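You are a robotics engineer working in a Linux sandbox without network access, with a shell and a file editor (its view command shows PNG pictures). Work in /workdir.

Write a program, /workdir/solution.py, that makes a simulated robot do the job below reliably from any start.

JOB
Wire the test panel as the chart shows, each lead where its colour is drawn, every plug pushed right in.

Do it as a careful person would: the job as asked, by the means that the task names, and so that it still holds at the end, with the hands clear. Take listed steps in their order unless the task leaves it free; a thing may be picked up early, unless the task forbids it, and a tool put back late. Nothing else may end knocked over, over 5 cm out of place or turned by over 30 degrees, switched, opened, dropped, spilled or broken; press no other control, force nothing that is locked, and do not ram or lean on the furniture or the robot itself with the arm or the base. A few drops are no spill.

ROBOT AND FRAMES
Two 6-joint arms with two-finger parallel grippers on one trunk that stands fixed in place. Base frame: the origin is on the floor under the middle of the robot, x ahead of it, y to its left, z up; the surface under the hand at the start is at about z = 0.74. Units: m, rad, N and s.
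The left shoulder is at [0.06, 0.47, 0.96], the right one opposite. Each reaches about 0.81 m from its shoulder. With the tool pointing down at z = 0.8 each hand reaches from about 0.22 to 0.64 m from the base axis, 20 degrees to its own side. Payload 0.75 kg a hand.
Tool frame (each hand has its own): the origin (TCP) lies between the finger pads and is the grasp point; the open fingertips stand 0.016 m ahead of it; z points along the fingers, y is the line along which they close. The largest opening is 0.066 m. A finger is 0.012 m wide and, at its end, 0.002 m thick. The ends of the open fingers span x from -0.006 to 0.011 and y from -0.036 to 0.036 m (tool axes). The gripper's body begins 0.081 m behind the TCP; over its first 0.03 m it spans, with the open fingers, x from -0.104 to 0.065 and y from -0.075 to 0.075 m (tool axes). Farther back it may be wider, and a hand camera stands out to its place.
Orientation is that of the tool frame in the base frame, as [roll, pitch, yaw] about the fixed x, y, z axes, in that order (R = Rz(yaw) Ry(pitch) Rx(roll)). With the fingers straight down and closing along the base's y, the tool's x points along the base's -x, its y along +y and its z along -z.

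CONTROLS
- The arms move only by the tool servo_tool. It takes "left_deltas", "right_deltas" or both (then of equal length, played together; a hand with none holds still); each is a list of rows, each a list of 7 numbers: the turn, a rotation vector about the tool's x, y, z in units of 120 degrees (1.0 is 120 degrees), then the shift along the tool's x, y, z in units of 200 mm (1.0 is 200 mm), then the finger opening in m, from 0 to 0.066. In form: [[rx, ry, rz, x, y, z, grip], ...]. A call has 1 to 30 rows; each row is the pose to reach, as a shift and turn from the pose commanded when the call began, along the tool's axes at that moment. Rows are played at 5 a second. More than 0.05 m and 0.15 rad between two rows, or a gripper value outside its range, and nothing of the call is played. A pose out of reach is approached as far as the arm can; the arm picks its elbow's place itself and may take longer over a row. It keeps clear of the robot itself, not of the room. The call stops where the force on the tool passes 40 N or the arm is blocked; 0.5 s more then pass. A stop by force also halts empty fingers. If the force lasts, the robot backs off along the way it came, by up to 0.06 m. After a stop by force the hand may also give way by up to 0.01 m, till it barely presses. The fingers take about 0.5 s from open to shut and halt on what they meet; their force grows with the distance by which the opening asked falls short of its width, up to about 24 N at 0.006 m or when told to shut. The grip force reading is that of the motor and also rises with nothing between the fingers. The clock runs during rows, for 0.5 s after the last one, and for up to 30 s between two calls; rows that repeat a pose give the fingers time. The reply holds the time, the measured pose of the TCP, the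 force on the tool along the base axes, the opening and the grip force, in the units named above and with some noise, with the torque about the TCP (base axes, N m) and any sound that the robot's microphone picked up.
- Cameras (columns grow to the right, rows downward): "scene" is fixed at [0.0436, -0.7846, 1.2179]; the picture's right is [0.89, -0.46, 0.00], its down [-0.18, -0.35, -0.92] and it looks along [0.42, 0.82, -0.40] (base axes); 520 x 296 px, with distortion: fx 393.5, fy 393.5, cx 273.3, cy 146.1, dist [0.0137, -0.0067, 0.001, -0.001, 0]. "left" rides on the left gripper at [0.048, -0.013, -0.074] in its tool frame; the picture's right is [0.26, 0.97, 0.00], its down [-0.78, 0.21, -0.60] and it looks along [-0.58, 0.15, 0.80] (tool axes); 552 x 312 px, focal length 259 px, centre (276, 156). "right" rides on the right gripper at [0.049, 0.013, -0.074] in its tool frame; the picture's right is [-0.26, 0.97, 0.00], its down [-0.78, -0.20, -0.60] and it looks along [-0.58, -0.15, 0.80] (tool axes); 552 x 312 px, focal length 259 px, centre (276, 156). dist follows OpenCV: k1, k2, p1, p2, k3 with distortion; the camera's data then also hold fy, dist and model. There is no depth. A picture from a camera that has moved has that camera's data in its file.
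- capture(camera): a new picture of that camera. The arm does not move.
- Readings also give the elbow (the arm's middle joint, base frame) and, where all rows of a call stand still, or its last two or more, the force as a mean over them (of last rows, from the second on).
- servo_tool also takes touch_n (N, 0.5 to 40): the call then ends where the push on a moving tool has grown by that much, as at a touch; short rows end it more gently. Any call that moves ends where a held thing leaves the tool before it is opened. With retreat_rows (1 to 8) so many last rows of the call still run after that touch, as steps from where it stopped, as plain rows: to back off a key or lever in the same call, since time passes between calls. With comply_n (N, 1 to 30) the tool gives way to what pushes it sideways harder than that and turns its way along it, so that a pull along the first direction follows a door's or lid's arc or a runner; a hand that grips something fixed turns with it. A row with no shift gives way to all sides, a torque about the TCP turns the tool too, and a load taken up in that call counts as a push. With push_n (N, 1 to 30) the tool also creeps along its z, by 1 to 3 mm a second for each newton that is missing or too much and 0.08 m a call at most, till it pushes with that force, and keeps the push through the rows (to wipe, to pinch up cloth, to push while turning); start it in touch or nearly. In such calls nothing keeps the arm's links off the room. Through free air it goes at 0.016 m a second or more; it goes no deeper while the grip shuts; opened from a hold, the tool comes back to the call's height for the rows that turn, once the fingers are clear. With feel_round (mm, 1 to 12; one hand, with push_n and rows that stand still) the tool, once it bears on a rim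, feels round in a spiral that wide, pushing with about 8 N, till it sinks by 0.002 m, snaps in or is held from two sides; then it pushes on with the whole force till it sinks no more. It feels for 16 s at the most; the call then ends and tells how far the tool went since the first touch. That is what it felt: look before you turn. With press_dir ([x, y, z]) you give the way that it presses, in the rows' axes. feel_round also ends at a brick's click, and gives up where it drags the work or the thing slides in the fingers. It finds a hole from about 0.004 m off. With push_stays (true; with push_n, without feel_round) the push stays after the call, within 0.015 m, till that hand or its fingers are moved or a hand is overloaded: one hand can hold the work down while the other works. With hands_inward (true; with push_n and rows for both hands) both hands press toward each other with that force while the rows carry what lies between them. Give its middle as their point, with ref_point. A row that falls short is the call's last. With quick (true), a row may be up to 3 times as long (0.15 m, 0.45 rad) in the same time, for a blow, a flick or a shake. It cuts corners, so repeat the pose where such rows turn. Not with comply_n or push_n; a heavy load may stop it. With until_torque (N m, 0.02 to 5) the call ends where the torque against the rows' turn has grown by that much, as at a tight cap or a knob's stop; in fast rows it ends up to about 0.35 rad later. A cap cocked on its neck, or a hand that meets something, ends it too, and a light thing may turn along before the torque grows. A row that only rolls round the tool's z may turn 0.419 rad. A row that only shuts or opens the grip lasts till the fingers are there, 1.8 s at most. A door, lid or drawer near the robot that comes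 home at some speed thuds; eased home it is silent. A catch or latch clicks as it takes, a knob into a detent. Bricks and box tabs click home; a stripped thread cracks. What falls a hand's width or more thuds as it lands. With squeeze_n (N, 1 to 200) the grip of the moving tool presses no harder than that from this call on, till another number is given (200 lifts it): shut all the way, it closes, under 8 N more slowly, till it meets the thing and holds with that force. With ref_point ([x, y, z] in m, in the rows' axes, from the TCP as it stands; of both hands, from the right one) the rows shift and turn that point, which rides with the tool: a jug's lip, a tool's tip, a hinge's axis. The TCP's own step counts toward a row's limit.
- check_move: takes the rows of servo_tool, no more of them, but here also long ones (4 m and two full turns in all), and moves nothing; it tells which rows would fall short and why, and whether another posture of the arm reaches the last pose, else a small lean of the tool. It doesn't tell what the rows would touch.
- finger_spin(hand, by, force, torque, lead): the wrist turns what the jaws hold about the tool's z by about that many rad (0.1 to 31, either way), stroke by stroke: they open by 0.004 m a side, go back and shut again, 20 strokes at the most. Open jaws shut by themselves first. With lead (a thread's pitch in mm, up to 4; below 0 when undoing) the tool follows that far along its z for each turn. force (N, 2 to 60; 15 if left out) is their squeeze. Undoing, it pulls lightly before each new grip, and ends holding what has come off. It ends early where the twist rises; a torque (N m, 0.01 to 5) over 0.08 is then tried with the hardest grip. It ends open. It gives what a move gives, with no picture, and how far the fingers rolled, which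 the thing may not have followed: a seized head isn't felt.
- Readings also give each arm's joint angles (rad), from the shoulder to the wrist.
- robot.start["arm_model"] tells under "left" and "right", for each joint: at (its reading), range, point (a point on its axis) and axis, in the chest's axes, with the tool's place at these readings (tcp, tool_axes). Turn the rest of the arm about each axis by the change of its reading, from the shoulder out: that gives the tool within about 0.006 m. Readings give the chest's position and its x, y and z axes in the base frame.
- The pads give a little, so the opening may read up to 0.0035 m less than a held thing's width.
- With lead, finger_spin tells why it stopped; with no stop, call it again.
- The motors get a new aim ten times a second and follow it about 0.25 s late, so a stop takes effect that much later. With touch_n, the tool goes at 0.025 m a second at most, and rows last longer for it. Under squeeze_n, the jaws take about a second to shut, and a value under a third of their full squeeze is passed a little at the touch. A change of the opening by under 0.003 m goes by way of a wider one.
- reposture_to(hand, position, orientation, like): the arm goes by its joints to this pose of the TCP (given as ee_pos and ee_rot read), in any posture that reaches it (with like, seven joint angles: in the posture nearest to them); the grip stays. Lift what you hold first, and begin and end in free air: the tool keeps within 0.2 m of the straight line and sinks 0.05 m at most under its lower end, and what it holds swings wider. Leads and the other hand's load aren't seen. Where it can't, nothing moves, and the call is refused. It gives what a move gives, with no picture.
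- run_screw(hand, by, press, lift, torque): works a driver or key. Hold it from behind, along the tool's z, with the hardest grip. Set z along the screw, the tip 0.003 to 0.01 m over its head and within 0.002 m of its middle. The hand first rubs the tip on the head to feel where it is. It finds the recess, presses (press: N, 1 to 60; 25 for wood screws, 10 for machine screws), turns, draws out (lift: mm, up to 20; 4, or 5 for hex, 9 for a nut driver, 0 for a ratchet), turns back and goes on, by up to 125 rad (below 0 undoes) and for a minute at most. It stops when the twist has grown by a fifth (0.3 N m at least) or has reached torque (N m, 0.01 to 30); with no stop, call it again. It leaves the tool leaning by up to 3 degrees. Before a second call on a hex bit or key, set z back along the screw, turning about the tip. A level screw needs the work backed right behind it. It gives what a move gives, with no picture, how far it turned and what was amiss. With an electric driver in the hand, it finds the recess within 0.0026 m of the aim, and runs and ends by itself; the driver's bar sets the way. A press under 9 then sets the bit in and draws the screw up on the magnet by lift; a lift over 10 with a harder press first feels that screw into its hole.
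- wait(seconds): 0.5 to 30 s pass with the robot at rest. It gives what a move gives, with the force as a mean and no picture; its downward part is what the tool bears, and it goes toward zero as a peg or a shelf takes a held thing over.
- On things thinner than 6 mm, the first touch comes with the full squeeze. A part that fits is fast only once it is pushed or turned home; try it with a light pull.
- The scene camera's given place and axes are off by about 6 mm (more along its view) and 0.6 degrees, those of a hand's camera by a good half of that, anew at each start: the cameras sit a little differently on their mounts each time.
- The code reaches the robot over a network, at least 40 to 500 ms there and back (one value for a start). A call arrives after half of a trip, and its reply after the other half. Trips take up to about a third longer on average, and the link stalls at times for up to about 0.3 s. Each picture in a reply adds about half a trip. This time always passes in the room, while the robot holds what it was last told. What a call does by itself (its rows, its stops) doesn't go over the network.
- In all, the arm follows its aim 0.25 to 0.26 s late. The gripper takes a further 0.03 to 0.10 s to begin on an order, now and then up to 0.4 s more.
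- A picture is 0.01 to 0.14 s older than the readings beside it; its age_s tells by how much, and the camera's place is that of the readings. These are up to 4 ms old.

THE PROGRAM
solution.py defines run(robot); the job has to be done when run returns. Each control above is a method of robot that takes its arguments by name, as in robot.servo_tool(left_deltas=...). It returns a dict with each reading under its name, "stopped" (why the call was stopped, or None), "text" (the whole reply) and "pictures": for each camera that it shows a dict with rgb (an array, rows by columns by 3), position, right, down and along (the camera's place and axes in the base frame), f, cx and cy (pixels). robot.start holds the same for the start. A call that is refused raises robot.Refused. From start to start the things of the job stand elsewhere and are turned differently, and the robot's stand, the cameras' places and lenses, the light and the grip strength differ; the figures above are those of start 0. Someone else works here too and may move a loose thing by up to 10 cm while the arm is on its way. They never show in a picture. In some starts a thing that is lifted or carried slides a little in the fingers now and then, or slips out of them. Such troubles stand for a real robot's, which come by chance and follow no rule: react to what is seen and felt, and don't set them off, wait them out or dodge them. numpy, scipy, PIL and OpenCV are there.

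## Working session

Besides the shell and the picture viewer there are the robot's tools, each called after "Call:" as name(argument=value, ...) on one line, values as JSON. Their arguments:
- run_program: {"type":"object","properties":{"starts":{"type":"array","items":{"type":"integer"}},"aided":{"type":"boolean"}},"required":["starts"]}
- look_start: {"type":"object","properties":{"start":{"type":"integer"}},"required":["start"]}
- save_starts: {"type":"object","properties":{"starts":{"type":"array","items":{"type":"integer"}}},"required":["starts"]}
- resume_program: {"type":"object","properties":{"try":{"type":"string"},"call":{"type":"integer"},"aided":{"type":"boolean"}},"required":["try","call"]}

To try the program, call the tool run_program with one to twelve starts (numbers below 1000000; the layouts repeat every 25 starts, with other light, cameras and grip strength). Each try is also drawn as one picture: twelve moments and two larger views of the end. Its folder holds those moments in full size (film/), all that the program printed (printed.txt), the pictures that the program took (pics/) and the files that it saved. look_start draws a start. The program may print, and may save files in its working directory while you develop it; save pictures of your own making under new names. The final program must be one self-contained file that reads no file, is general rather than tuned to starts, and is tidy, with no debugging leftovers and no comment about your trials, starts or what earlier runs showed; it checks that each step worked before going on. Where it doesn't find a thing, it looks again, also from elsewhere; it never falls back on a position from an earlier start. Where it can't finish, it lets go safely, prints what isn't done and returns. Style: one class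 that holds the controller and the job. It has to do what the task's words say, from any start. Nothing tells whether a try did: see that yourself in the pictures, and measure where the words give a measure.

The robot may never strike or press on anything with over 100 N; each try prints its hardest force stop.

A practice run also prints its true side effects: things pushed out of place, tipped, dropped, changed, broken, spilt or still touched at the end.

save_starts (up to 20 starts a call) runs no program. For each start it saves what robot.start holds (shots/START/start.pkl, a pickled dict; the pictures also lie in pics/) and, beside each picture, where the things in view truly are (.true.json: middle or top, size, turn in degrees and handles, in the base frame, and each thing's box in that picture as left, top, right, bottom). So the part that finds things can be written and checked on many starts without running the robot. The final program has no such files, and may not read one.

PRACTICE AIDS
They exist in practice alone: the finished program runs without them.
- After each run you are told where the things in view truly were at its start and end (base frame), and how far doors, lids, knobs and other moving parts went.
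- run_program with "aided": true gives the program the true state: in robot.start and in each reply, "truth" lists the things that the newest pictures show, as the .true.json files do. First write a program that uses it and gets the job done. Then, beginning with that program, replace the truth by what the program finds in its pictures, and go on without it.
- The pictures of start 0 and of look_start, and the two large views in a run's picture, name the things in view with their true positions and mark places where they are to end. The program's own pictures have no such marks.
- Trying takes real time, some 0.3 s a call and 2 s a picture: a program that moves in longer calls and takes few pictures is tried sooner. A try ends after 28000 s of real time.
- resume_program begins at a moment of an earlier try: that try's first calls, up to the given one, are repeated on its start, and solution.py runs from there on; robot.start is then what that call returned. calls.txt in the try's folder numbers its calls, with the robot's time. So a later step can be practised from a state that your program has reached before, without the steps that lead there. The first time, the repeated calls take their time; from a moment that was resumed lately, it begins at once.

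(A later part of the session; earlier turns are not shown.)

```bash
cd /workdir; sed -n 1640,2211p wiring.py
```

```text
            self.note("plug", plug.middle, plug.axis, plug.support, plug.merit, 1000 * (plug.middle - before.middle), "miss", 1000 * miss)
            if np.linalg.norm(miss * [1, 0.4, 1]) < tolerance * (1 + 0.8 * lying):
                break
            self.line(arm, goal + distance * grasp.retreat, axes, speed=0.05,
                      push=0 if lying and not distance else None)
        else:
            raise Trouble("the fingers did not get round a plug")
        axis = unit(now.T @ plug.axis * [1, 0, 1])
        self.shut(arm, SimpleNamespace(tip=now.T @ (plug.middle - position) * [1, 0, 1] - MIDDLE * axis, axis=axis), lead)

    def shut(self, arm, held, lead):
        """Closes the fingers on a plug."""
        try:
            self.set_grip(arm, 0.0)
        except Trouble:
            self.set_grip(arm, 0.0)
        arm.held, arm.colour = held, lead.colour
        if not self.holds(arm):
            raise Trouble("the fingers missed a plug")

    def let_go(self, arm, opening=CLEAR):
        """Relaxes the arm, opens the fingers a little and draws them back."""
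        with suppress(Trouble):
            self.line(arm, self.tool(arm)[0] + 0.001 * UP, push=0)
        self.set_grip(arm, opening)
        arm.held = None
        position, axes = self.tool(arm)
        self.line(arm, position + 0.045 * unit(0.4 * UP - axes[:, 2]), speed=0.08)

    def withdraw(self, arm, distance=0.06):
        """Sheds any cable from a hand: draws it back along the fingers, then points these down."""
        position, axes = self.tool(arm)
        lean = np.cross(axes[:, 2], -UP)
        lean *= max(np.arccos(-axes[2, 2]) - 0.17, 0) / (np.linalg.norm(lean) + 1e-9)
        room = min(self.room(position, axes, arm.grip)[0], 0.004)
        for back, share in ((1, 1), (1, 0.6), (0.5, 1), (0.5, 0.6), (1, 0), (0, 0.6), (0.5, 0)):
            goal = position - back * distance * axes[:, 2]
            stops = [self.akin(arm, arm.q, goal, turn(part * lean) @ axes) for part in (0, share)]
            paths = self.route({arm.name: [q for q in stops if q[4] > 0.2 and q is not arm.q] or [arm.q]})
            if self.clearance(paths) > 0.008 and all(
                    self.room(*self.tool_at(arm, q), arm.grip)[0] > room - 0.004 for q in paths[arm.name]):
                self.note("withdraw", arm.name, back, share, self.tool_at(arm, paths[arm.name][-1])[0] - position, self.tool_at(arm, paths[arm.name][-1])[1][:, 2])
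                return self.follow(paths)

    def pick_up(self, lead):
        """Takes a plug that lies loose."""
        plugs, views = self.locate(lead)
        lead.sightings.append(plugs[0].middle)
        choices = [choice for arm in self.arms.values()
                   for choice in self.choices(arm, lead, (48, 55, 65, 78, 90, 105))]
        for _ in range(3):
            grasp = min((self.best_grasp(plug, choices, chance=0.5 * lead.mishaps) for plug in plugs),
                        key=lambda grasp: grasp.cost - (grasp.cost < np.inf and 3 * grasp.plug.merit))
            if grasp.cost == np.inf:
                raise Trouble("a plug lies where no hand can take it")
            self.note("pick", lead.sockets, grasp.arm.name, grasp.cost, self.angle_of(grasp), grasp.axes[:, 2])
            arm = self.take_turn(grasp.arm.name)
            arm.grip = grasp.opening
            self.travel({arm.name: self.easy_posture(arm, grasp.position + APPROACH * grasp.retreat, grasp.axes)})
            views = [self.look(arm)] + views
            plugs = [self.sight_again(grasp.plug, lead, views)]
            if plugs[0].axis @ grasp.plug.axis > 0.975:
                break
        self.take(grasp, plugs[0], lead)
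        lead.sightings = []
        self.line(arm, self.tool(arm)[0] + 0.03 * UP)
        self.check_hold(arm, self.look(arm), True)

    def resting_places(self, arm, lead):
        """Yields ways to lay a held plug on the face or the mat: cost, pose, posture, and the plug as it would lie."""
        other, plugs = self.other(arm), self.on_panel(SOCKETS[list(self.seated)])
        anchors = [self.on_panel(SOCKETS[number]) + (PLUG - PIN) * UP for number in lead.sockets if number in self.seated]
        if other.held:
            anchors.append(self.placed(other.held, *self.tool(other)).rear)
        for x, y in product((-0.155, -0.13, -0.056, -0.028), np.arange(-0.171, 0.18, 0.038)):
            spot = self.on_panel(np.array([x, y, 0]))
            spot[2] = self.floor(spot)
            faint = lead.white and spot[2] == self.panel[2]
            for tilt, azimuth in product((0, 15, 30, 45), range(0, 360, 20)):
                axes = self.facing(arm, spot, tilt) @ about_z(np.radians(azimuth))
                axis = axes @ arm.held.axis
                level = unit(axis * [1, 1, 0] + 1e-9)
                ends = spot + np.array([[-0.01], [0.03], [0.06]]) * level
                if not -0.5 < axis[2] < 0.9 or any(self.floor(end + aside) != spot[2] for end in ends for aside in
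                                                   0.015 * np.array([[1, 1, 0], [1, -1, 0], [-1, 1, 0], [-1, -1, 0]])):
                    continue
                position = spot + (0.004 + PLUG * max(-axis[2], 0)) * UP - axes @ arm.held.tip
                position[2] = max(position[2], spot[2] + 0.02)
                q = self.easy_posture(arm, position, axes)
                if q is None or any(np.linalg.norm(anchor - ends[2]) > 0.24 for anchor in anchors):
                    continue
                cost = (self.strain(q) + np.interp(axis[2], [-0.5, -0.2, 0, 0.8, 0.9], [4, 0, 0, 1.2, 4]) + 5 * faint
                        + 0.1 * abs(q[5] - arm.q[5])
                        + sum(1 - unit(anchor - ends[2]) @ level
                              + 200 * max(np.linalg.norm(anchor - ends[2]) - 0.195, 0) for anchor in anchors)
                        + 40 * np.maximum(0.05 - np.linalg.norm((plugs[:, None] - ends)[..., :2], axis=2), 0).sum())
                yield cost, (position, axes), q, SimpleNamespace(middle=spot + RADIUS * UP + MIDDLE * level, axis=level)

    def lay_down(self, arm, lead):
        """Lays the held plug where the hand that is to go on with it can take it."""
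        other = self.other(arm)
        choices = self.choices(other if self.duties(other, lead) and not other.held else arm, lead, (48, 55))
        options = []
        for cost, pose, q, plug in sorted(self.resting_places(arm, lead), key=lambda place: place[0]):
            if len(options) < 90 and self.room(*pose, AROUND)[0] > 0.002:
                swung = [SimpleNamespace(middle=plug.middle, axis=about_z(a) @ plug.axis) for a in (0, -0.6, 0.6)]
                retaking = np.minimum([self.best_grasp(each, choices).cost for each in swung], (12, 5, 5))
                options.append((cost + retaking @ (1, 0.25, 0.25) + 3 * self.visits(lead.rests, plug.middle, 0.04)
                                + 0.3 * lead.mishaps * self.random.random(), pose, q, plug))
        if not options:
            raise Trouble("there is no place to lay a plug down")
        cost, (position, axes), q, plug = min(options, key=lambda option: option[0])
        self.note("lay", arm.name, cost, plug.middle, plug.axis, axes[:, 2], axes @ arm.held.axis, len(options))
        self.come_level()
        if not other.held:
            self.take_turn(arm.name)
        self.travel({arm.name: self.shifted(arm, q, position[2] + 0.03)}, 0.1)
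        self.look(arm)
        self.line(arm, position, axes, speed=0.05, push=0)
        lead.place = plug.middle
        lead.rests.append(plug.middle)
        self.let_go(arm, AROUND)
        self.withdraw(arm)

    def meeting_place(self):
        """Where a plug hangs for a hand to take it: in front of the panel, in reach of both."""
        return np.array([np.clip(self.panel[0] - FACE[0] - 0.04, 0.32, 0.35), 0, self.panel[2] + 0.16])

    def held_at(self, arm, position, tilt):
        """A posture at a place with the fingers leaning away from the shoulder, by about a tilt."""
        for change in (0, -8, -16, -24, -32):
            q = self.easy_posture(arm, position, self.facing(arm, position, tilt + change))
            if q is not None:
                return q
        return self.within_reach(arm, position, self.facing(arm, position, 30))

    def beside(self, arm):
        """A posture next to the meeting place."""
        return self.held_at(arm, self.meeting_place() + [0, 0.07 * arm.side, 0.03], 45)

    def come_level(self):
        """Brings hands that are one over the other side by side, swinging the cable clear of the lower one."""
        low, high = sorted(self.arms.values(), key=lambda arm: self.tool(arm)[0][2])
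        (bottom, facing), (top, axes) = self.tool(low), self.tool(high)
        if top[2] < bottom[2] + 0.15 or not (low.held and high.held):
            return
        ahead, length = unit(facing[:, 2] * [1, 1, 0]), np.linalg.norm(top - bottom)
        tries = []
        for back, aside in ((0.05, 0.15), (0.04, 0.17), (0.06, 0.12)):
            lows = [self.within_reach(low, bottom - back * ahead, facing)] * 2 + [self.beside(low)]
            places = [top[:2], top[:2] + [0, 0.08 * high.side],
                      self.tool_at(low, lows[2])[0][:2] + [0.03, aside * high.side]]
            highs = []
            for place, q in zip(places, lows):
                anchor = self.tool_at(low, q)[0]
                height = np.sqrt(max(length ** 2 - np.sum((place - anchor[:2]) ** 2), 0))
                highs.append(self.within_reach(high, np.r_[place, anchor[2] + height], axes))
            tries.append(self.route({high.name: highs + [self.beside(high)], low.name: lows + lows[-1:]}))
        self.follow(max(tries, key=lambda paths: min(self.clearance(paths), 0.01)))

    def hang(self, arm, shake):
        """Lifts a lead by one plug till the other hangs at the meeting place, the cable on the inner side."""
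        other, place = self.other(arm), self.meeting_place()
        top = self.held_at(arm, place + [0.015, 0.03 * arm.side, 0.248], 55)
        top[5] = -0.6
        if other.held:
            self.come_level()
            self.travel({each.name: self.beside(each) for each in (arm, other)})
            self.follow(self.route({
                arm.name: [self.shifted(arm, arm.q, place[2] + 0.19), top],
                other.name: [self.shifted(other, other.q, 0), self.held_at(other, place - 0.012 * UP, 45)]}))
            self.let_go(other)
        else:
            if other.side * self.tool(other)[0][1] < 0.15:
                self.park(other)
            here = self.tool(arm)[0]
            down = self.held_at(arm, np.r_[min(here[0], 0.45), here[1], self.panel[2] + 0.26], 12)
            spun = np.r_[down[:5], -1.3]
            down[5] = np.clip(arm.q[5] + arm.q[3], *(arm.limits[:, 5] + [0.15, -0.15]))
            high = self.held_at(arm, self.tool_at(arm, down)[0] + 0.12 * UP, 55)
            high[5] = -2.6 if shake else top[5]
            self.follow(self.route({arm.name: [self.shifted(arm, arm.q, self.panel[2] + ABOVE), down, spun, high, top]}))

    def views_near(self, grasp, tree):
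        """Yields pictures of a plug in the air, taken a little way back from a planned grasp."""
        arm, target = grasp.arm, grasp.plug.middle
        offset, mounting = self.camera_mount(arm)
        wanted = unit(target - grasp.position - grasp.axes @ offset)
        options, sights = [], []
        for azimuth, tilt in product(range(-130, 131, 10), (15, 30, 45)):
            axes = leaning(azimuth, tilt)
            sight = axes @ mounting @ unit(np.array([0, -0.15, 1]))
            position = target - 0.2 * sight - axes @ offset
            q = self.easy_posture(arm, position, axes)
            if q is not None and self.room(position, axes, OPEN)[0] > 0.03 \
                    and self.gap(tree, position, axes, OPEN) > 0.025:
                options.append((np.linalg.norm(sight - wanted) + 0.5 * self.strain(q) - tilt / 100, q, sight))
        arm.grip = OPEN
        for _, q, sight in sorted(options, key=lambda option: option[0]):
            if all(np.linalg.norm(unit(sight[:2]) - unit(other[:2])) > 0.4 for other in sights):
                self.travel({arm.name: q}, 0 if sights else ABOVE)
                sights.append(sight)
                yield self.look(arm)

    def take_hanging(self, holder, lead):
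        """Has the other hand find and take the plug that hangs below an arm."""
        arm, place = self.other(holder), self.meeting_place()
        choices = self.choices(arm, lead, (40, 45, 50, 70, 90, 110))
        tree = self.hand_tree(*self.tool(holder), 2 * RADIUS, holder.held)
        plug = SimpleNamespace(middle=place, axis=UP, cable=place + 0.125 * UP)
        grasp = self.best_grasp(plug, choices[:3], tree, 0.3 * lead.mishaps)
        views = []
        for view, merit in zip(self.views_near(grasp, tree), (None, 0.55, 0.45, 0.4)):
            views.append(view)
            if merit:
                plug = self.find_hanging(views, lead, place)
                self.note("in air", plug.middle, plug.axis, plug.merits, plug.support, "cable", 1000 * (plug.cable - plug.middle))
                if plug.merit > merit and plug.support.mean() > 0.6 * merit:
                    break
        else:
            raise Trouble("a plug was not seen in the air")
        grasp = self.best_grasp(plug, choices, tree, 0.1 * lead.mishaps, grasp.axes)
        if grasp.cost == np.inf:
            raise Trouble("a plug hangs where the other hand cannot take it")
        self.note("air grasp", arm.name, grasp.cost, self.angle_of(grasp), grasp.axis[1], grasp.axes[:, 2], self.cable_room(arm, grasp.plug, grasp.position, grasp.axes))
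        arm.grip, arm.drift = grasp.opening, np.zeros(6)
        stops = [self.easy_posture(arm, grasp.position + (APPROACH + back * np.array([1, 1, 0])) * grasp.retreat,
                                   grasp.axes) for back in (0.05, 0.025, 0)]
        self.follow(self.route({arm.name: [q for q in stops if q is not None]}))
        self.take(grasp, self.sight_again(plug, lead, [self.look(arm)] + views), lead)
        self.check_hold(arm, self.look(arm), True)

    def unplug(self, lead, number):
        """Pulls a plug out again, so as to get at the other end of its lead."""
        arm = self.take_turn(lead.hands[number])
        del self.seated[number]
        cost, azimuth, angle = min((*self.way_in(arm, self.grasped(angle), number, 0.2 * lead.mishaps), angle)
                                   for angle in (44, 48, 52))
        self.seated[number] = lead
        if cost >= BARRED:
            raise Trouble("a plug cannot be reached")
        arm.grip = CLEAR
        position, axes = self.over(self.grasped(angle), number, azimuth, -PIN)
        self.travel({arm.name: self.within_reach(arm, position + APPROACH * unit(0.4 * UP - axes[:, 2]), axes)})
        self.draw_out(arm, number, position, axes)

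    def draw_out(self, arm, number, position, axes):
        """Grasps a seated plug at a pose, from a few centimetres off, and pulls it out of its socket."""
< truncated lines 249-300 >
....0025 else min(height - 0.001, 0.007)
            position, axes = self.over(arm.held, number, azimuth, 0)
            self.line(arm, position + slope * height / slope[2], axes, speed=0.05)
            tip = self.tip_from(arm, number)
            height, miss = tip[2], np.linalg.norm(tip - slope * tip[2] / slope[2])
            if miss < tolerance and height < 0.0085:
                break
        self.note("hover", 1000 * tip, 1000 * miss, 1000 * tolerance)
        return self.sink(arm, number)

    def sink(self, arm, number):
        """Lowers the pin by the shoulder alone; tells if it went into the socket."""
        slope = self.jacobian(arm, arm.q, arm.held.tip)[2, 1]
        change = np.array([0, -(self.tip_from(arm, number)[2] + 0.007) / slope, 0, 0, 0, 0])
        self.follow({arm.name: [arm.q + share * change for share in (0.33, 0.66, 1)]}, hold=2, push=0)
        self.note("dip", 1000 * self.tip_from(arm, number), self.reply[arm.name + "_ft_force"])
        return self.tip_from(arm, number)[2] < -0.003

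    def circle(self, arm, position, axes, radii, turns, push):
        """Moves the tool round a pose on a level spiral, pushing down."""
        angles = 2 * np.pi * (np.linspace(0, turns, len(radii)) + self.random.random())
        self.follow({arm.name: [self.posture(arm, position + radius * about_z(angle)[:, 0], axes)
                                for radius, angle in zip(radii, angles)]}, push=push)

    def rub(self, arm, number, azimuth, radius):
        """Slides the pin's tip round on the face, pressing lightly; tells if it fell into the socket."""
        radii = radius * np.r_[np.sqrt(np.linspace(0.08, 1, 24)), 0.5, 0]
        self.circle(arm, *self.over(arm.held, number, azimuth, -0.002), radii, 2, 1.6)
        self.note("rub", 1000 * self.tip_from(arm, number), self.reply[arm.name + "_ft_force"])
        return self.sink(arm, number)

    def sweep(self, arm, number, azimuth):
        """Bends cables away from a socket, wiping the pin's tip round it as widely as there is room."""
        centre, axes = self.over(arm.held, number, azimuth, -0.0005)
        least, start = min(self.room(centre, axes, 2 * RADIUS)[0], 0.002), 16 * self.random.random()
        path = []
        for step, widest in enumerate(np.r_[0.007, np.linspace(0.007, 0.022, 16), [0.022] * 18]):
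            goals = centre + np.linspace(widest, 0.007, 8)[:, None] * about_z((start + step) * np.pi / 8)[:, 0]
            goal = next((goal for goal in goals if self.easy_posture(arm, goal, axes) is not None
                         and self.room(goal, axes, 2 * RADIUS)[0] >= least), goals[-1])
            path.append(self.posture(arm, goal + 0.006 * UP * (step == 0), axes))
        for k in range(0, len(path), 4):
            self.follow({arm.name: path[k:k + 4]}, push=0.5)
            self.note("skim", 1000 * self.tip_from(arm, number), self.reply[arm.name + "_ft_force"])
        self.line(arm, self.tool(arm)[0] + 0.008 * UP, speed=0.05, push=0)
        self.note("swept")

    def push_home(self, arm, number, azimuth):
        """Pushes a plug whose pin is in the socket's mouth; tells if it snapped in or else stands a pull."""
        snaps, lean = self.snaps, np.zeros(3)
        for depth, push in ((0.011, 0), (0.014, 3), (0.016, 7), (0.016, 11), (0.016, 14)):
            position, axes = self.over(arm.held, number, azimuth, -depth)
            if self.snaps == snaps and push > 10:
                self.circle(arm, position + lean, axes, [0.001] + [0.002] * 12 + [0.001, 0], 2, push - 2)
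            self.line(arm, position + lean, axes, speed=0.02, push=push)
            if self.snaps == snaps and push != 3:
                self.check_hold(arm, self.look(arm))
            tip = self.tip_from(arm, number)
            self.note("push", push, 1000 * tip, self.reply[arm.name + "_ft_force"])
            if self.snaps > snaps and push > 10:
                return True
            if self.snaps == snaps and (tip[2] > (-0.005 if push else -0.0035) or np.linalg.norm(tip[:2]) > 0.008):
                return False
            if self.snaps == snaps and np.linalg.norm(tip[:2]) > 0.0012:
                lean[:2] = np.clip(lean[:2] - 0.6 * tip[:2], -0.003, 0.003)
        if tip[2] > -0.0143:
            return False
        self.line(arm, self.tool(arm)[0] + 0.002 * UP, speed=0.02, push=-6)
        self.check_hold(arm, self.look(arm))
        self.note("pull", 1000 * self.tip_from(arm, number), self.reply[arm.name + "_ft_force"])
        fast = self.tip_from(arm, number)[2] < -0.0135
        if fast:
            self.line(arm, *self.over(arm.held, number, azimuth, -0.016), speed=0.02, push=9)
        return fast

    def stand_off(self, view, lead, number):
        """How far a close picture shows a plug standing out of its socket."""
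        rises = np.arange(-0.002, 0.016, 0.00025)
        tips = self.on_panel(SOCKETS[number]) + (rises - PIN)[:, None] * UP
        along, end, like = OUTLINE[:, 0], OUTLINE[:, 3], self.likeness(view, lead)
        uv, normals, weights = self.outline(view, tips, np.tile(UP, (len(rises), 1)))
        weights *= (along >= PIN) * np.where((end != 0) | (along > BARREL), 1, 0.3) * (sample(view.fingers, uv) == 0)
        step = np.linalg.norm(sample(view.smooth, uv + normals) - sample(view.smooth, uv - normals), axis=-1)
        own = sample(like, uv - 2 * normals) - 0.5 * sample(like, uv + 2 * normals)
        scores = (weights * step / (step + 25) * (0.6 + own)).sum(axis=-1) - 100 * np.abs(rises)
        self.note("SEAT", number, view.fixed, 1000 * rises[scores.argmax()], scores.max(), scores[6:11].max())
        return rises[scores.argmax()] if view.fixed else 0

    def insert(self, arm, lead, number):
        """Guides the held plug into a socket, with the other hand's camera looking on, and lets go."""
        other = self.other(arm)
        azimuth = self.way_in(arm, arm.held, number, 0.2 * lead.mishaps)[1]
        if not other.held:
            other.grip = OPEN
        posts = [self.lookout(other, number, azimuth, [])]
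        self.note("insert", number, arm.name, azimuth)
        self.come_level()
        self.travel({arm.name: self.within_reach(arm, *self.over(arm.held, number, azimuth, 0.03)), other.name: posts[0]})
        planned, snaps, blocked = arm.held, self.snaps, False
        for attempt in range(5):
            self.check_hold(arm, self.look(arm), True)
            if abs(self.angle_of(arm.held) - self.angle_of(planned)) > 5:
                ways = self.ways_in(arm, arm.held, number)
                if (self.costs_of(ways, self.seated)[np.abs(ways[:, 0] - azimuth) < 6] >= BARRED).all():
                    raise Trouble("a plug has swung in the fingers")
            if blocked:
                self.sweep(arm, number, azimuth)
            self.line(arm, *self.over(arm.held, number, azimuth, 0.012), speed=0.06, push=0 if attempt else None)
            if (not self.measure_hold(arm) or attempt == 2) and attempt and len(posts) < 3:
                posts.append(self.lookout(other, number, azimuth, posts))
                self.note("other lookout")
                self.travel({other.name: posts[-1]}, 0.1)
                self.measure_hold(arm)
            entered = self.dip(arm, number, azimuth) or self.rub(arm, number, azimuth, 0.0022 + 0.0003 * attempt)
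            if not (entered and self.push_home(arm, number, azimuth)):
                blocked = self.tip_from(arm, number)[2] < -0.012
                self.line(arm, self.tool(arm)[0] + (0.01 - self.tip_from(arm, number)[2]) * UP, speed=0.05, push=0)
                if self.snaps <= snaps:
                    continue
            self.seated[number], pose = lead, self.over(arm.held, number, azimuth, -PIN)
            self.let_go(arm)
            if self.snaps > snaps or any(self.stand_off(self.look(arm), lead, number) < 0.002 for _ in range(2)):
                self.snaps = snaps + 1
                return self.withdraw(arm)
            self.draw_out(arm, number, *pose)
            blocked = True
        lead.awkward = arm.held
        raise Trouble("a plug did not go into its socket")

    # ------------------------------------------------------------------------ job

    def advance(self, lead):
        """Does the next step toward connecting a lead."""
        done = [number for number in lead.sockets if number in self.seated]
        holders = [arm for arm in self.arms.values() if self.holds(arm)]
        jobs = {arm.name: [number for number in self.duties(arm, lead) if arm.held is not lead.awkward
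                           and self.way_in(arm, arm.held, number)[0] < BARRED] for arm in holders}
        unfit = [arm.name for arm in holders if self.duties(arm, lead) and not jobs[arm.name]]
        if done and not holders and lead.searches >= 3:
            lead.searches = 0
            self.unplug(lead, done[0])
        elif not holders:
            lead.searches += bool(done)
            self.pick_up(lead)
        elif not done and (len(holders) < 2 or unfit):
            holder = next((arm for arm in holders if arm.name not in unfit[:1]), holders[0])
            self.hang(holder, lead.mishaps > 0)
            self.take_hanging(holder, lead)
        elif any(jobs.values()):
            number, hand = max(((number, hand) for hand in jobs for number in jobs[hand]),
                               key=lambda job: SOCKETS[job[0], 0])
            self.insert(self.arms[hand], lead, number)
        else:
            self.lay_down(holders[0], lead)

    def recover(self):
        """Draws the hands clear; one that a cable keeps stopping lets go of its plug."""
        for arm in self.arms.values():
            with suppress(Trouble):
                tangled = arm.stops > 2 or self.other(arm).stops > 4
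                if (tangled or not self.holds(arm)) and arm.grip != CLEAR:
                    self.set_grip(arm, CLEAR)
                    arm.held = None
                position, axes = self.tool(arm)
                height = position[2] - self.panel[2]
                if height < 0.06 or not arm.held:
                    way = UP if arm.held else 0.4 * UP * (height < 0.06) - axes[:, 2]
                    self.line(arm, position + 0.045 * unit(way), push=0)
                if height < ABOVE and (arm.stops or not arm.held):
                    self.withdraw(arm, 0 if arm.held else 0.06)

    def connect(self, lead):
        """Seats both plugs of a lead, taking up the work again after a mishap."""
        if all(number in self.seated for number in lead.sockets):
            return
        self.share_out(lead, self.seated, self.all_ways(lead.sockets))
        self.note('share', lead.hands)
        lead.mishaps, lead.searches, lead.awkward, lead.sightings, lead.rests = 0, 0, None, [], []
        for _ in range(30):
            if all(number in self.seated for number in lead.sockets) or lead.mishaps > 8:
                return
            try:
                self.advance(lead)
                for arm in self.arms.values():
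                    arm.stops = 0
            except (Trouble, ValueError) as trouble:
                self.note("TROUBLE", trouble)
                lead.mishaps += 1
                self.recover()
            self.mark(lead.sockets)

    def put_down(self, lead):
        """Lays down what the hands still hold of a lead, and opens them."""
        for arm in self.arms.values():
            try:
                if self.holds(arm):
                    self.lay_down(arm, lead)
            except Trouble as trouble:
                self.note(trouble)
        for arm in self.arms.values():
            if arm.grip < CLEAR:
                self.set_grip(arm, CLEAR)
                arm.held = None

    def bareness(self, view, number):
        """How well a picture shows the panel's print where a plug in a socket would hide it, up to 1."""
        socket = self.on_panel(SOCKETS[number])
        aside = unit(np.cross(UP, view.position - socket))
        points = socket + 0.001 * np.array([rise * UP + step * aside for rise in range(22) for step in range(-4, 5)])
        if self.hidden(view, points + 0.0002 * UP).any():
            return 0
        uv = self.project(view, points)
        local = (self.on_level(view, uv, self.panel[2])[0] - self.panel[:3]) @ about_z(self.panel[3])
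        drawn = sample(cv2.GaussianBlur(self.texture, (0, 0), 1.5), ((local[:, :2] + FACE) / TEXEL)[:, ::-1])
        return np.corrcoef(drawn, sample(view.smooth, uv).min(axis=1))[0, 1]

    def inspect(self):
        """Looks over the panel, more closely if a plug was heard to pop out, and strikes out those not seated."""
        popped = self.snaps < len(self.seated)
        views = [view for side in (1, -1) for view in
                 islice(self.views_of(self.on_panel(np.array([0, 0.06 * side, 0]))), 2 + 2 * popped) if view.fixed]
        for number, lead in list(self.seated.items()) if views else ():
            merit = self.plug_merit(views, [self.likeness(view, lead) for view in views],
                                    self.on_panel(SOCKETS[[number]]) + (MIDDLE - PIN) * UP, UP[None]).max()
            bareness = max(self.bareness(view, number) for view in views)
            self.note("inspect", number, merit, bareness, popped)
            if bareness > (0.88 if popped else 0.96) and merit < 0.4:
                del self.seated[number]
        self.snaps = len(self.seated)

    def prepare(self):
        """Finds the panel, reads the chart, looks where the leads lie and plans their order."""
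        for remaining in (2, 1, 0):
            try:
                self.survey()
                self.read_chart()
                self.take_stock()
                return self.plan()
            except Trouble as trouble:
                self.note("TROUBLE", trouble)
                if not remaining:
                    raise

    def wire(self):
        """Connects the leads, and again those that an inspection finds wanting."""
        for _ in range(3):
            for lead in self.leads:
                self.connect(lead)
                self.put_down(lead)
            self.inspect()
            if len(self.seated) == len(SOCKETS):
                return

    def work(self):
        """Does the whole job, takes the hands away and tells what is not done."""
        try:
            self.prepare()
            self.wire()
        except Trouble as trouble:
            print(f"Gave up: {trouble}.")
        for arm in self.arms.values():
            try:
                self.set_grip(arm, max(arm.grip, CLEAR))
                self.park(arm)
            except Trouble as trouble:
                print(f"The {arm.name} hand is not parked: {trouble}.")
        empty = [number for number in range(len(SOCKETS)) if number not in self.seated]
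        print(f"Not done: sockets {empty} (counted from the far left) have no plug." if empty
              else "All leads are plugged in as the chart shows.")


def run(robot):
    Wiring(robot).work()
```

```bash
cd /workdir; sed -n 1886,1950p wiring.py; echo ......; sed -n 1245,1372p wiring.py
```

```text
    def draw_out(self, arm, number, position, axes):
        """Grasps a seated plug at a pose, from a few centimetres off, and pulls it out of its socket."""
        for back in (0.015, 0, 0):
            self.look(arm)
            self.line(arm, position - back * axes[:, 2], axes, speed=0.05)
        position, axes = self.tool(arm)
        held = SimpleNamespace(tip=axes.T @ (self.on_panel(SOCKETS[number]) - PIN * UP - position) * [1, 0, 1],
                               axis=unit(axes.T @ UP * [1, 0, 1]))
        try:
            self.shut(arm, held, self.seated[number])
            for pull, wiggle in ((6, 0), (9, 0.003), (12, 0.004)):
                goal = position + 0.022 * UP
                if wiggle:
                    self.circle(arm, goal, axes, [wiggle] * 12, 2, -pull)
                self.line(arm, goal, axes, speed=0.03, push=-pull)
                self.check_hold(arm, self.look(arm))
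                if self.tip_from(arm, number)[2] > -0.002:
                    del self.seated[number]
                    return
            raise Trouble("a plug did not come out")
        except Trouble:
            self.let_go(arm)
            raise

    # ------------------------------------------------------------------ inserting

    def measure_hold(self, arm):
        """Measures how the plug sits between the fingers with both cameras; tells if both saw it well."""
        views = [self.look(arm), self.look(self.other(arm))]
        self.check_hold(arm, views[0])
        if self.holds(views[1].arm):
            self.check_hold(views[1].arm, views[1])
        if not all(view.fixed for view in views):
            self.note("no stereo", [view.fixed for view in views])
            return False
        position, axes = self.tool(arm)
        plug = self.placed(arm.held, position, axes)
        for _ in range(2):
            plug = self.fit_plug(views, plug.tip, plug.axis, np.diag([0.002] * 3 + [0.06] * 3) ** 2)
        held = SimpleNamespace(tip=axes.T @ (plug.tip - position), axis=axes.T @ plug.axis)
        self.note("stereo", 1000 * held.tip, self.angle_of(held), plug.support, "moved", 1000 * (held.tip - arm.held.tip))
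        if plug.support.min() > 0.12:
            arm.held = held
        return plug.support[1] > 0.2

    def tip_from(self, arm, number):
        return self.placed(arm.held, *self.tool(arm)).tip - self.on_panel(SOCKETS[number])

    def dip(self, arm, number, azimuth):
        """Lines the pin up with a socket and lowers it by the shoulder alone; tells if it went in."""
        slope = self.jacobian(arm, arm.q, arm.held.tip)[:3, 1]
        height = self.tip_from(arm, number)[2]
        for tolerance in np.linspace(0.0005, 0.0014, 7):
            height = 0.009 if height < 0.0025 else min(height - 0.001, 0.007)
            position, axes = self.over(arm.held, number, azimuth, 0)
            self.line(arm, position + slope * height / slope[2], axes, speed=0.05)
            tip = self.tip_from(arm, number)
            height, miss = tip[2], np.linalg.norm(tip - slope * tip[2] / slope[2])
            if miss < tolerance and height < 0.0085:
                break
        self.note("hover", 1000 * tip, 1000 * miss, 1000 * tolerance)
        return self.sink(arm, number)

    def sink(self, arm, number):
        """Lowers the pin by the shoulder alone; tells if it went into the socket."""
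......
    # ------------------------------------------------------------------- planning

    def hand_points(self, opening):
        finger = self.skins[0] + [0, opening / 2, 0]
        return np.vstack([finger, finger * [1, -1, 1], self.skins[1]])

    def hand_tree(self, position, axes, opening, held=None):
        points = self.hand_points(opening)
        if held:
            points = np.vstack([points, held.tip + np.arange(0, 0.08, 0.01)[:, None] * held.axis])
        return cKDTree(position + points @ axes.T)

    def gap(self, tree, position, axes, opening):
        """The distance, up to 0.06 m, of a hand from the points of the other."""
        points = position + self.hand_points(opening)[::2] @ axes.T
        return min(tree.query(points, distance_upper_bound=0.06)[0].min(), 0.06)

    def obstacles(self, position, axes, opening):
        """The hand's room from solid things, and from a plug and its cable in each socket."""
        points = self.hand_points(opening)
        margin = np.interp(points[:, 2], [-0.08, 0.016], [0.003, 0.0])
        points = position + points @ axes.T
        x, y, z = ((points - self.panel[:3]) @ about_z(self.panel[3])).T
        u, v, _ = ((points - self.chart[:3]) @ about_z(self.chart[3])).T
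        beyond = np.array([np.abs(x) - FACE[0], np.abs(y) - FACE[1], z])
        solid = np.min([z + PANEL_HEIGHT + 0.001,
                        np.linalg.norm(np.maximum(beyond, 0), axis=0) + np.minimum(beyond.max(axis=0), 0),
                        np.max([0.9 * (CHART[0] + 0.45 * z - u), np.abs(v) - CHART[1], z - CHART[2]], axis=0)], axis=0)
        low = z < 0.09
        away, z = np.sqrt((x[low] - SOCKETS[:, :1]) ** 2 + (y[low] - SOCKETS[:, 1:2]) ** 2), z[low]
        gaps = np.sqrt(away ** 2 + np.maximum(z - PLUG + PIN + 0.003, 0) ** 2) - RADIUS - margin[low]
        crowding = np.clip(1 - away / 0.035, 0, 1) * np.clip((0.085 - z) / 0.04, 0, 1)
        return (solid - margin).min(), gaps.min(axis=1, initial=0.06), crowding.max(axis=1, initial=0)

    def room(self, position, axes, opening):
        """The hand's room from solid things and seated plugs, and how far it intrudes where cables rise."""
        solid, gaps, crowding = self.obstacles(position, axes, opening)
        return gaps[list(self.seated)].min(initial=solid), crowding[list(self.seated)].sum()

    def easy_posture(self, arm, position, axes):
        """The posture for a pose with the wrist bent forward, clear of its limits and the trunk; or None."""
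        for part, margin in (([0, 0, -arm.hand], 0.14), ([-0.105, 0, -0.125], 0.125)):
            x, _, z = position + axes @ part - arm.shoulder
            if np.hypot(x, z + 0.11) < margin:
                return None
        return next((q for q in self.postures(arm, position, axes, MARGINS) if q[4] > 0.22), None)

    @staticmethod
    def strain(q):
        """A cost for postures near the end of the reach or with a nearly straight wrist."""
        return 3 * max(0.9 - q[2], 0) + 3 * max(0.45 - q[4], 0) + 0.1 * abs(q[3]) + 0.05 * abs(q[5])

    @staticmethod
    def facing(arm, position, tilt, swivel=0):
        """Tool axes with the fingers leaning away from the shoulder, or by a swivel more across."""
        away = position - arm.shoulder
        return leaning(np.degrees(np.arctan2(away[1], away[0])) - arm.side * swivel, tilt)

    @staticmethod
    def grasped(angle):
        """A plug in the tool frame, its pin turned from the fingers toward the camera by an angle."""
        axis = -np.array([np.sin(np.radians(angle)), 0, np.cos(np.radians(angle))])
        return SimpleNamespace(tip=PINCH - MIDDLE * axis, axis=axis)

    @staticmethod
    def angle_of(held):
        return np.degrees(np.arctan2(-held.axis[0], -held.axis[2]))

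    @staticmethod
    def upright(held, azimuth):
        """Tool axes that make a held plug vertical, with the fingers leaning toward an azimuth."""
        ahead = unit(UP - held.axis * held.axis[2])
        return about_z(np.radians(azimuth)) @ np.array([ahead, np.cross(held.axis, ahead), held.axis])

    @staticmethod
    def placed(held, position, axes):
        """A held plug in the base frame."""
        tip, axis = position + axes @ held.tip, axes @ held.axis
        return SimpleNamespace(tip=tip, axis=axis, middle=tip + MIDDLE * axis, rear=tip + PLUG * axis)

    def over(self, held, number, azimuth, height):
        """The pose that holds a plug upright with its tip at a height over a socket."""
        axes = self.upright(held, azimuth)
        return self.on_panel(SOCKETS[number]) + height * UP - axes @ held.tip, axes

    def ways_in(self, arm, held, number):
        """The ways to put a held plug into a socket: azimuth, cost, and added cost of a plug in each socket."""
        ways, others = [np.r_[0, BARRED, np.zeros(len(SOCKETS))]], (SOCKETS - SOCKETS[number])[:, :2]
        usable = USABLE[0] < self.angle_of(held) < USABLE[1] and abs((PINCH - held.tip) @ held.axis - 0.031) < 0.011
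        for azimuth in range(-120, 121, 5) if usable else ():
            position, axes = self.over(held, number, azimuth, -PIN)
            low = self.easy_posture(arm, position - 0.008 * UP, axes)
            if low is None or self.easy_posture(arm, position + 0.05 * UP, axes) is None:
                continue
            solid, gaps, crowding = self.obstacles(position + 0.002 * UP, axes, CLEAR)
            tight = np.interp(np.r_[solid, gaps], [-0.0041, -0.004, 0.002], [BARRED, 1.2, 0])
            sight = ((axes @ (arm.mount[0] - held.tip)) @ about_z(self.panel[3]))[:2]
            aside = np.linalg.norm(others - np.clip(others @ sight / (sight @ sight), 0, 1)[:, None] * sight, axis=1)
            outward = azimuth * arm.side
            added = tight[1:] + 0.6 * crowding + 3 * np.clip(1 - aside / 0.03, 0, 1)
            added[number] = 0
            ways.append(np.r_[azimuth, tight[0] + self.strain(low) + abs(outward + 30) / 120 + max(outward, 0) / 40, added])
        return np.array(ways)

    @staticmethod
    def costs_of(ways, filled):
        return ways[:, 1] + ways[:, 2:][:, list(filled)].sum(axis=1)

    def way_in(self, arm, held, number, chance=0.0):
        """The cost and azimuth of the best way to put a held plug into a socket."""
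        ways = self.ways_in(arm, held, number)
        costs = self.costs_of(ways, self.seated) + chance * self.random.random(len(ways))
        return costs.min(), ways[costs.argmin(), 0]

    def all_ways(self, numbers):
        return {(hand, number): self.ways_in(self.arms[hand], self.grasped(48), number)
                for hand in HANDS for number in numbers}

    def share_out(self, lead, filled, ways):
        """Decides which hand fills which socket of a lead after some others are filled; gives the cost."""
        numbers = sorted(lead.sockets, key=lambda number: -SOCKETS[number, 0])
        costs = {(hand, number): (self.costs_of(ways[hand, number], list(filled) + numbers[:k]).min()
                                  + 6 * max(-self.arms[hand].side * SOCKETS[number, 1] - 0.02, 0)) ** 2
                 for hand in HANDS for k, number in enumerate(numbers)}
        cost, hands = min((sum(costs[pair] for pair in zip(hands, numbers)) + (hands[0] == hands[1]) * (8 + len(filled)),
                           hands) for hands in product(HANDS, repeat=2))
        lead.hands = dict(zip(numbers, hands))
        return cost
```

```bash
cd /workdir; cat mk.py mkr.py dev/job.py dev/h_lib.py dev/h2.py; cat dev/harness.py | head -120; cat crops.py; cat /tmp/so.py
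```

```text
"""mk.py experiment [run call]: builds solution.py for development"""
import sys, pickle, base64
s=open('wiring.py').read()+open('dev/harness.py').read()+open('dev/lib1.py').read()+open(f'dev/{sys.argv[1]}.py').read()
if len(sys.argv)>2:
    d=pickle.load(open(f'runs/{sys.argv[2]}/log.pkl','rb')); print(sorted(d['states']))
    s+='\nBLOB = %r\n'%base64.b64encode(d['states'][int(sys.argv[3])]).decode()
open('solution.py','w').write(s)
"""mkr.py experiment run call last: like mk.py, with the logged calls up to last in CALLS"""
import sys, pickle, base64
s=open('wiring.py').read()+open('dev/harness.py').read()+open('dev/lib1.py').read()+open('dev/h_lib.py').read()+open(f'dev/{sys.argv[1]}.py').read()
d=pickle.load(open(f'runs/{sys.argv[2]}/log.pkl','rb')); a=int(sys.argv[3])
s+='\nBLOB = %r\n'%base64.b64encode(d['states'][a]).decode()
s+='CALLS = %r\n'%{n:d['log'][n-1-d['first']][:2] for n in range(a+1,int(sys.argv[4])+1)}
open('solution.py','w').write(s)
MAXT = 16
def experiment(d):
    connect = d.connect
    def conn(lead):
        connect(lead); d.save()
    d.connect = conn
    try:
        if d.panel is not None: d.prepare = lambda: None
        else:
            prep = d.prepare
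            def prepare():
                prep(); d.note('PLACES', [(l.sockets, None if l.place is None else l.place.round(3).tolist()) for l in d.leads]); d.mark('stock')
            d.prepare = prepare
        d.work()
        d.mark('end')
    finally:
        print('SEATED', len(d.seated), 'troubles', getattr(d, 'troubles', 0), 'calls', d.ncall, 'cpu', round(time.process_time()))
def replay(d, lo, hi, only=None):
    for n in range(lo, hi + 1):
        name, a = CALLS[n]
        time.sleep(PAUSE.get(n, 0))
        if name == 'capture': d.call(name, **a); continue
        a = {k: v for k, v in a.items() if not (only and k.endswith('_deltas') and not k.startswith(only))}
        for arm in d.arms.values():
            rows = a.get(arm.name + '_deltas')
            if rows:
                p, R = arm.command; r = np.array(rows[-1])
                arm.command = (p + R @ r[3:6] * 0.2, R @ turn(r[:3] * np.radians(120))); arm.grip = r[6]
        d.call(name, **a)
def around(d, arm, target, n=4, dist=0.24):
    other = d.other(arm); tree = d.hand_tree(*d.tool(other), other.grip); offset, mounting = d.camera_mount(arm)
    opts = []
    for az, tilt in product(range(-150, 91, 10), (0, 15, 30, 45, 60, 75)):
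        axes = leaning(az, tilt); sight = axes @ mounting @ unit(np.array([0, -0.2, 1])); position = target - dist * sight - axes @ offset
        q = d.easy_posture(arm, position, axes)
        if q is not None and d.room(position, axes, OPEN)[0] > 0.03 and d.gap(tree, position, axes, OPEN) > 0.035 and position[2] > d.panel[2] + 0.06: opts.append((q, sight))
    sights = []
    arm.grip = OPEN
    for k in range(n):
        if not opts: break
        q, sight = max(opts, key=lambda o: min([np.linalg.norm(o[1] - s) for s in sights] + [0.8]) + 0.3 * o[1][2])
        sights.append(sight); d.travel({arm.name: q}, 0.2); d.look(arm); d.note('sight', sight)
PAUSE = {}
def experiment(d):
    L, R = d.arms['left'], d.arms['right']; lead = next(l for l in d.leads if 9 in l.sockets)
    replay(d, 722, 724); d.check_hold(R, d.look(R), True)
    d.line(R, *d.over(R.held, 9, 5, 0.012), speed=0.06); d.measure_hold(R)
    for _ in range(3):
        d.sweep(R, 9, 5)
        d.line(R, *d.over(R.held, 9, 5, 0.012), speed=0.06, push=0); d.measure_hold(R)
    if d.dip(R, 9, 5) or d.rub(R, 9, 5, 0.0022): d.push_home(R, 9, 5)
    d.let_go(R); d.stand_off(d.look(R), lead, 9); d.stand_off(d.look(L), lead, 9)
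    d.withdraw(R); d.look(R); d.look(L); d.snap('scene')

# ---- development harness
import pickle, time, base64, zlib, traceback, copy
np.set_printoptions(precision=4, suppress=True, linewidth=220)
def _fmt(w):
    if isinstance(w, (float, np.floating)): return '%.4g' % w
    if isinstance(w, np.ndarray) and w.dtype.kind == 'f': return '[' + ' '.join('%.4g' % round(v, 4 if np.abs(w).max() < 1.5 else 1) for v in w.ravel()) + ']'
    return str(w)
class Abort(Exception): pass
class Dev(Wiring):
    def __init__(s, robot):
        s.log = []; s.meta = {}; s.ncall = 0; s.t0 = time.time(); s.states = {}
        if 'left' in robot.start['pictures'] and 'right' in robot.start['pictures'] and 'arm_model' in robot.start: super().__init__(robot)
        else: s.robot, s.reply = robot, robot.start
    quiet = False
    def note(s, *w, **k):
        if s.quiet or (w and isinstance(w[0], str) and w[0] in globals().get('MUTE', ())): return
        line = ' '.join(['%4d %5.0f %5.0f' % (s.ncall, s.reply['t'], time.time()-s.t0)] + [_fmt(x) for x in w])
        if getattr(s.robot, 'offline', False) is True: print(line)
        else:
            with open('notes.txt', 'a') as f: print(line, file=f)
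        if w and isinstance(w[0], str) and w[0] == 'TROUBLE':
            s.troubles = getattr(s, 'troubles', 0) + 1
            if isinstance(w[1], ValueError): s.note('TRACE', ''.join(traceback.format_exception(w[1])[-4:]))
            if globals().get('MAXT'):
                s.snap('scene', 'left', 'right')
                if s.troubles >= MAXT: raise Abort()
    def call(s, name, **a):
        s.ncall += 1
        try:
            r = super().call(name, **a)
        except Trouble as e:
            if isinstance(e.__cause__, s.robot.Refused): s.log.append((name, a, e.args))
            raise
        c = dict(r); c['pictures'] = {k: {**p, 'rgb': cv2.imencode('.png', np.ascontiguousarray(p['rgb'][..., ::-1]))[1].tobytes()} for k, p in r.get('pictures', {}).items()}
        s.log.append((name, a, c))
        x = [l for l in r['text'].split('\n')[1:] if not any(k in l for k in ('_ee_', '_ft_', '_torque', '_width', 'gripper_force', 'joint angles', 'elbow', 'chest', 'joints allow', 'mean force', 'stops so far', 'truth'))]
        if x: s.note('REPLY', ' | '.join(x)[:260])
        return r
    def look(s, arm, *a, **k):
        v = super().look(arm, *a, **k)
        s.meta[s.ncall] = {k: copy.deepcopy(x) for k, x in vars(v).items() if k not in ('rgb', 'grey', 'smooth', 'fingers', 'misfit')}; v.number = s.ncall
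        return v
    def state(s):
        return {k: v for k, v in vars(s).items() if k not in ('robot', 'log', 'meta', 'states', 't0') and not callable(v)}
    def mark(s, name=None):
        s.states[s.ncall] = zlib.compress(pickle.dumps({**s.state(), 'reply': {**s.reply, 'pictures': {}}})); s.note('MARK', name)
    def load(s, blob):
        vars(s).update(pickle.loads(zlib.decompress(base64.b64decode(blob))))
        s.troubles = 0
        for a in s.arms.values(): a.stops = 0
        for l in s.leads: l.white = l.colour.min() > 190
        if getattr(s, 'chart', None) is None: s.chart = s.panel
        if not hasattr(s, 'random'): s.random = np.random.default_rng(0)
        for a in s.arms.values():
            if not hasattr(a, 'lead'): a.lead = LEAD.copy(); a.lead_spread = np.diag(LEAD_SPREAD**2)
    def save(s):
        if getattr(s.robot, 'offline', False) is not True:
            pickle.dump(dict(start=s.robot.start, log=s.log, states=s.states, meta=s.meta, first=s.ncall-len(s.log), blob=globals().get('BLOB')), open('log.pkl', 'wb'))
    def where(s, arm, tag=''):
        p, R = s.tool(arm); s.note(tag, arm.name, 'tool', p, 'z', R[:, 2], 'q', arm.q.round(2), 'F', s.reply[arm.name+'_ft_force'], 'w', s.reply[arm.name+'_width'])
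    def snap(s, *cams):
        for c in cams: s.call('capture', camera=c)
def run(robot):
    d = Dev(robot)
    if globals().get('BLOB'): d.load(BLOB)
    try:
        experiment(d)
    except Abort: print('aborted')
    finally:
        d.save()

cv2.setNumThreads(1)
"""crops.py RUN:SOCKET:lo:hi ...: crops round a socket, upright"""
from off import *
def crop(d,G,run,n,k,size=260,half=0.03):
    v=view(run,n,d); c=d.on_panel(G['SOCKETS'][k])+[0,0,0.012]; uv=d.project(v,c); h=half*v.f/max((c-v.position)@v.axes[:,2],0.05); s=size/2/h
    M=np.array([[-s,0,size/2+s*uv[0]],[0,-s,size/2+s*uv[1]]])
    im=cv2.warpAffine((255*(v.rgb[...,::-1]/255)**0.8).astype(np.uint8),M,(size,size),flags=cv2.INTER_CUBIC)
    q=M@np.r_[d.project(v,c-[0,0,0.012]),1]; cv2.circle(im,(int(q[0]),int(q[1])),2,(255,0,255),-1)
    cv2.putText(im,f'{run[9:]}/{k} {n}{v.arm.name[0]}',(4,16),0,0.5,(0,255,255),2); return im
if __name__=='__main__':
    ims=[]; cols=7
    for a in sys.argv[1:]:
        run,k,lo,hi=a.split(':'); k,lo,hi=int(k),int(lo),int(hi); L=log(run)
        d,G=load(run,max([m for m in L['states'] if m<=lo] or [None])); row=[crop(d,G,run,n,k) for n in sorted(L['meta']) if lo<=n<=hi]
        ims+=row+[np.zeros_like(row[0])]*(-len(row)%cols)
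    mont(ims,'/workdir/v/a.png',cols,1.0)
import sys; sys.path.insert(0,'/workdir')
from off import *
import off, zlib
out=[]
for s in (27,28,31,33,37,39,41,43,46,47,48):
    run=f'042_start{s}'; L=log(run); marks=sorted(L['states'])
    d,G=load(run,marks[1]); d.quiet=True
    for a,b in zip(marks[1:],marks[2:]):
        d.load(base64.b64encode(L['states'][a]))
        for n in L['meta']:
            if not a<n<=b or not L['meta'][n]['fixed']: continue
            v=None
            for k,lead in d.seated.items():
                m=SimpleNamespace(**L['meta'][n]); c=d.on_panel(G['SOCKETS'][k])+[0,0,0.02]; w=m.position-c; dist=np.linalg.norm(w)
                if dist>0.27: continue
                v=v or view(run,n,d)
                if d.hidden(v,c+np.array([[0,0,-0.019],[0,0,0],[0,0,0.012]])).any(): continue
                got=[]; d.note=lambda *w: got.append(w)
                d.stand_off(v,lead,k); g=got[0]
                out.append((s,n,k,dist,w[2]/dist,g[3],g[4],g[5]))
    off._L.clear(); pickle.dump(out,open('/tmp/so.pkl','wb'))
```

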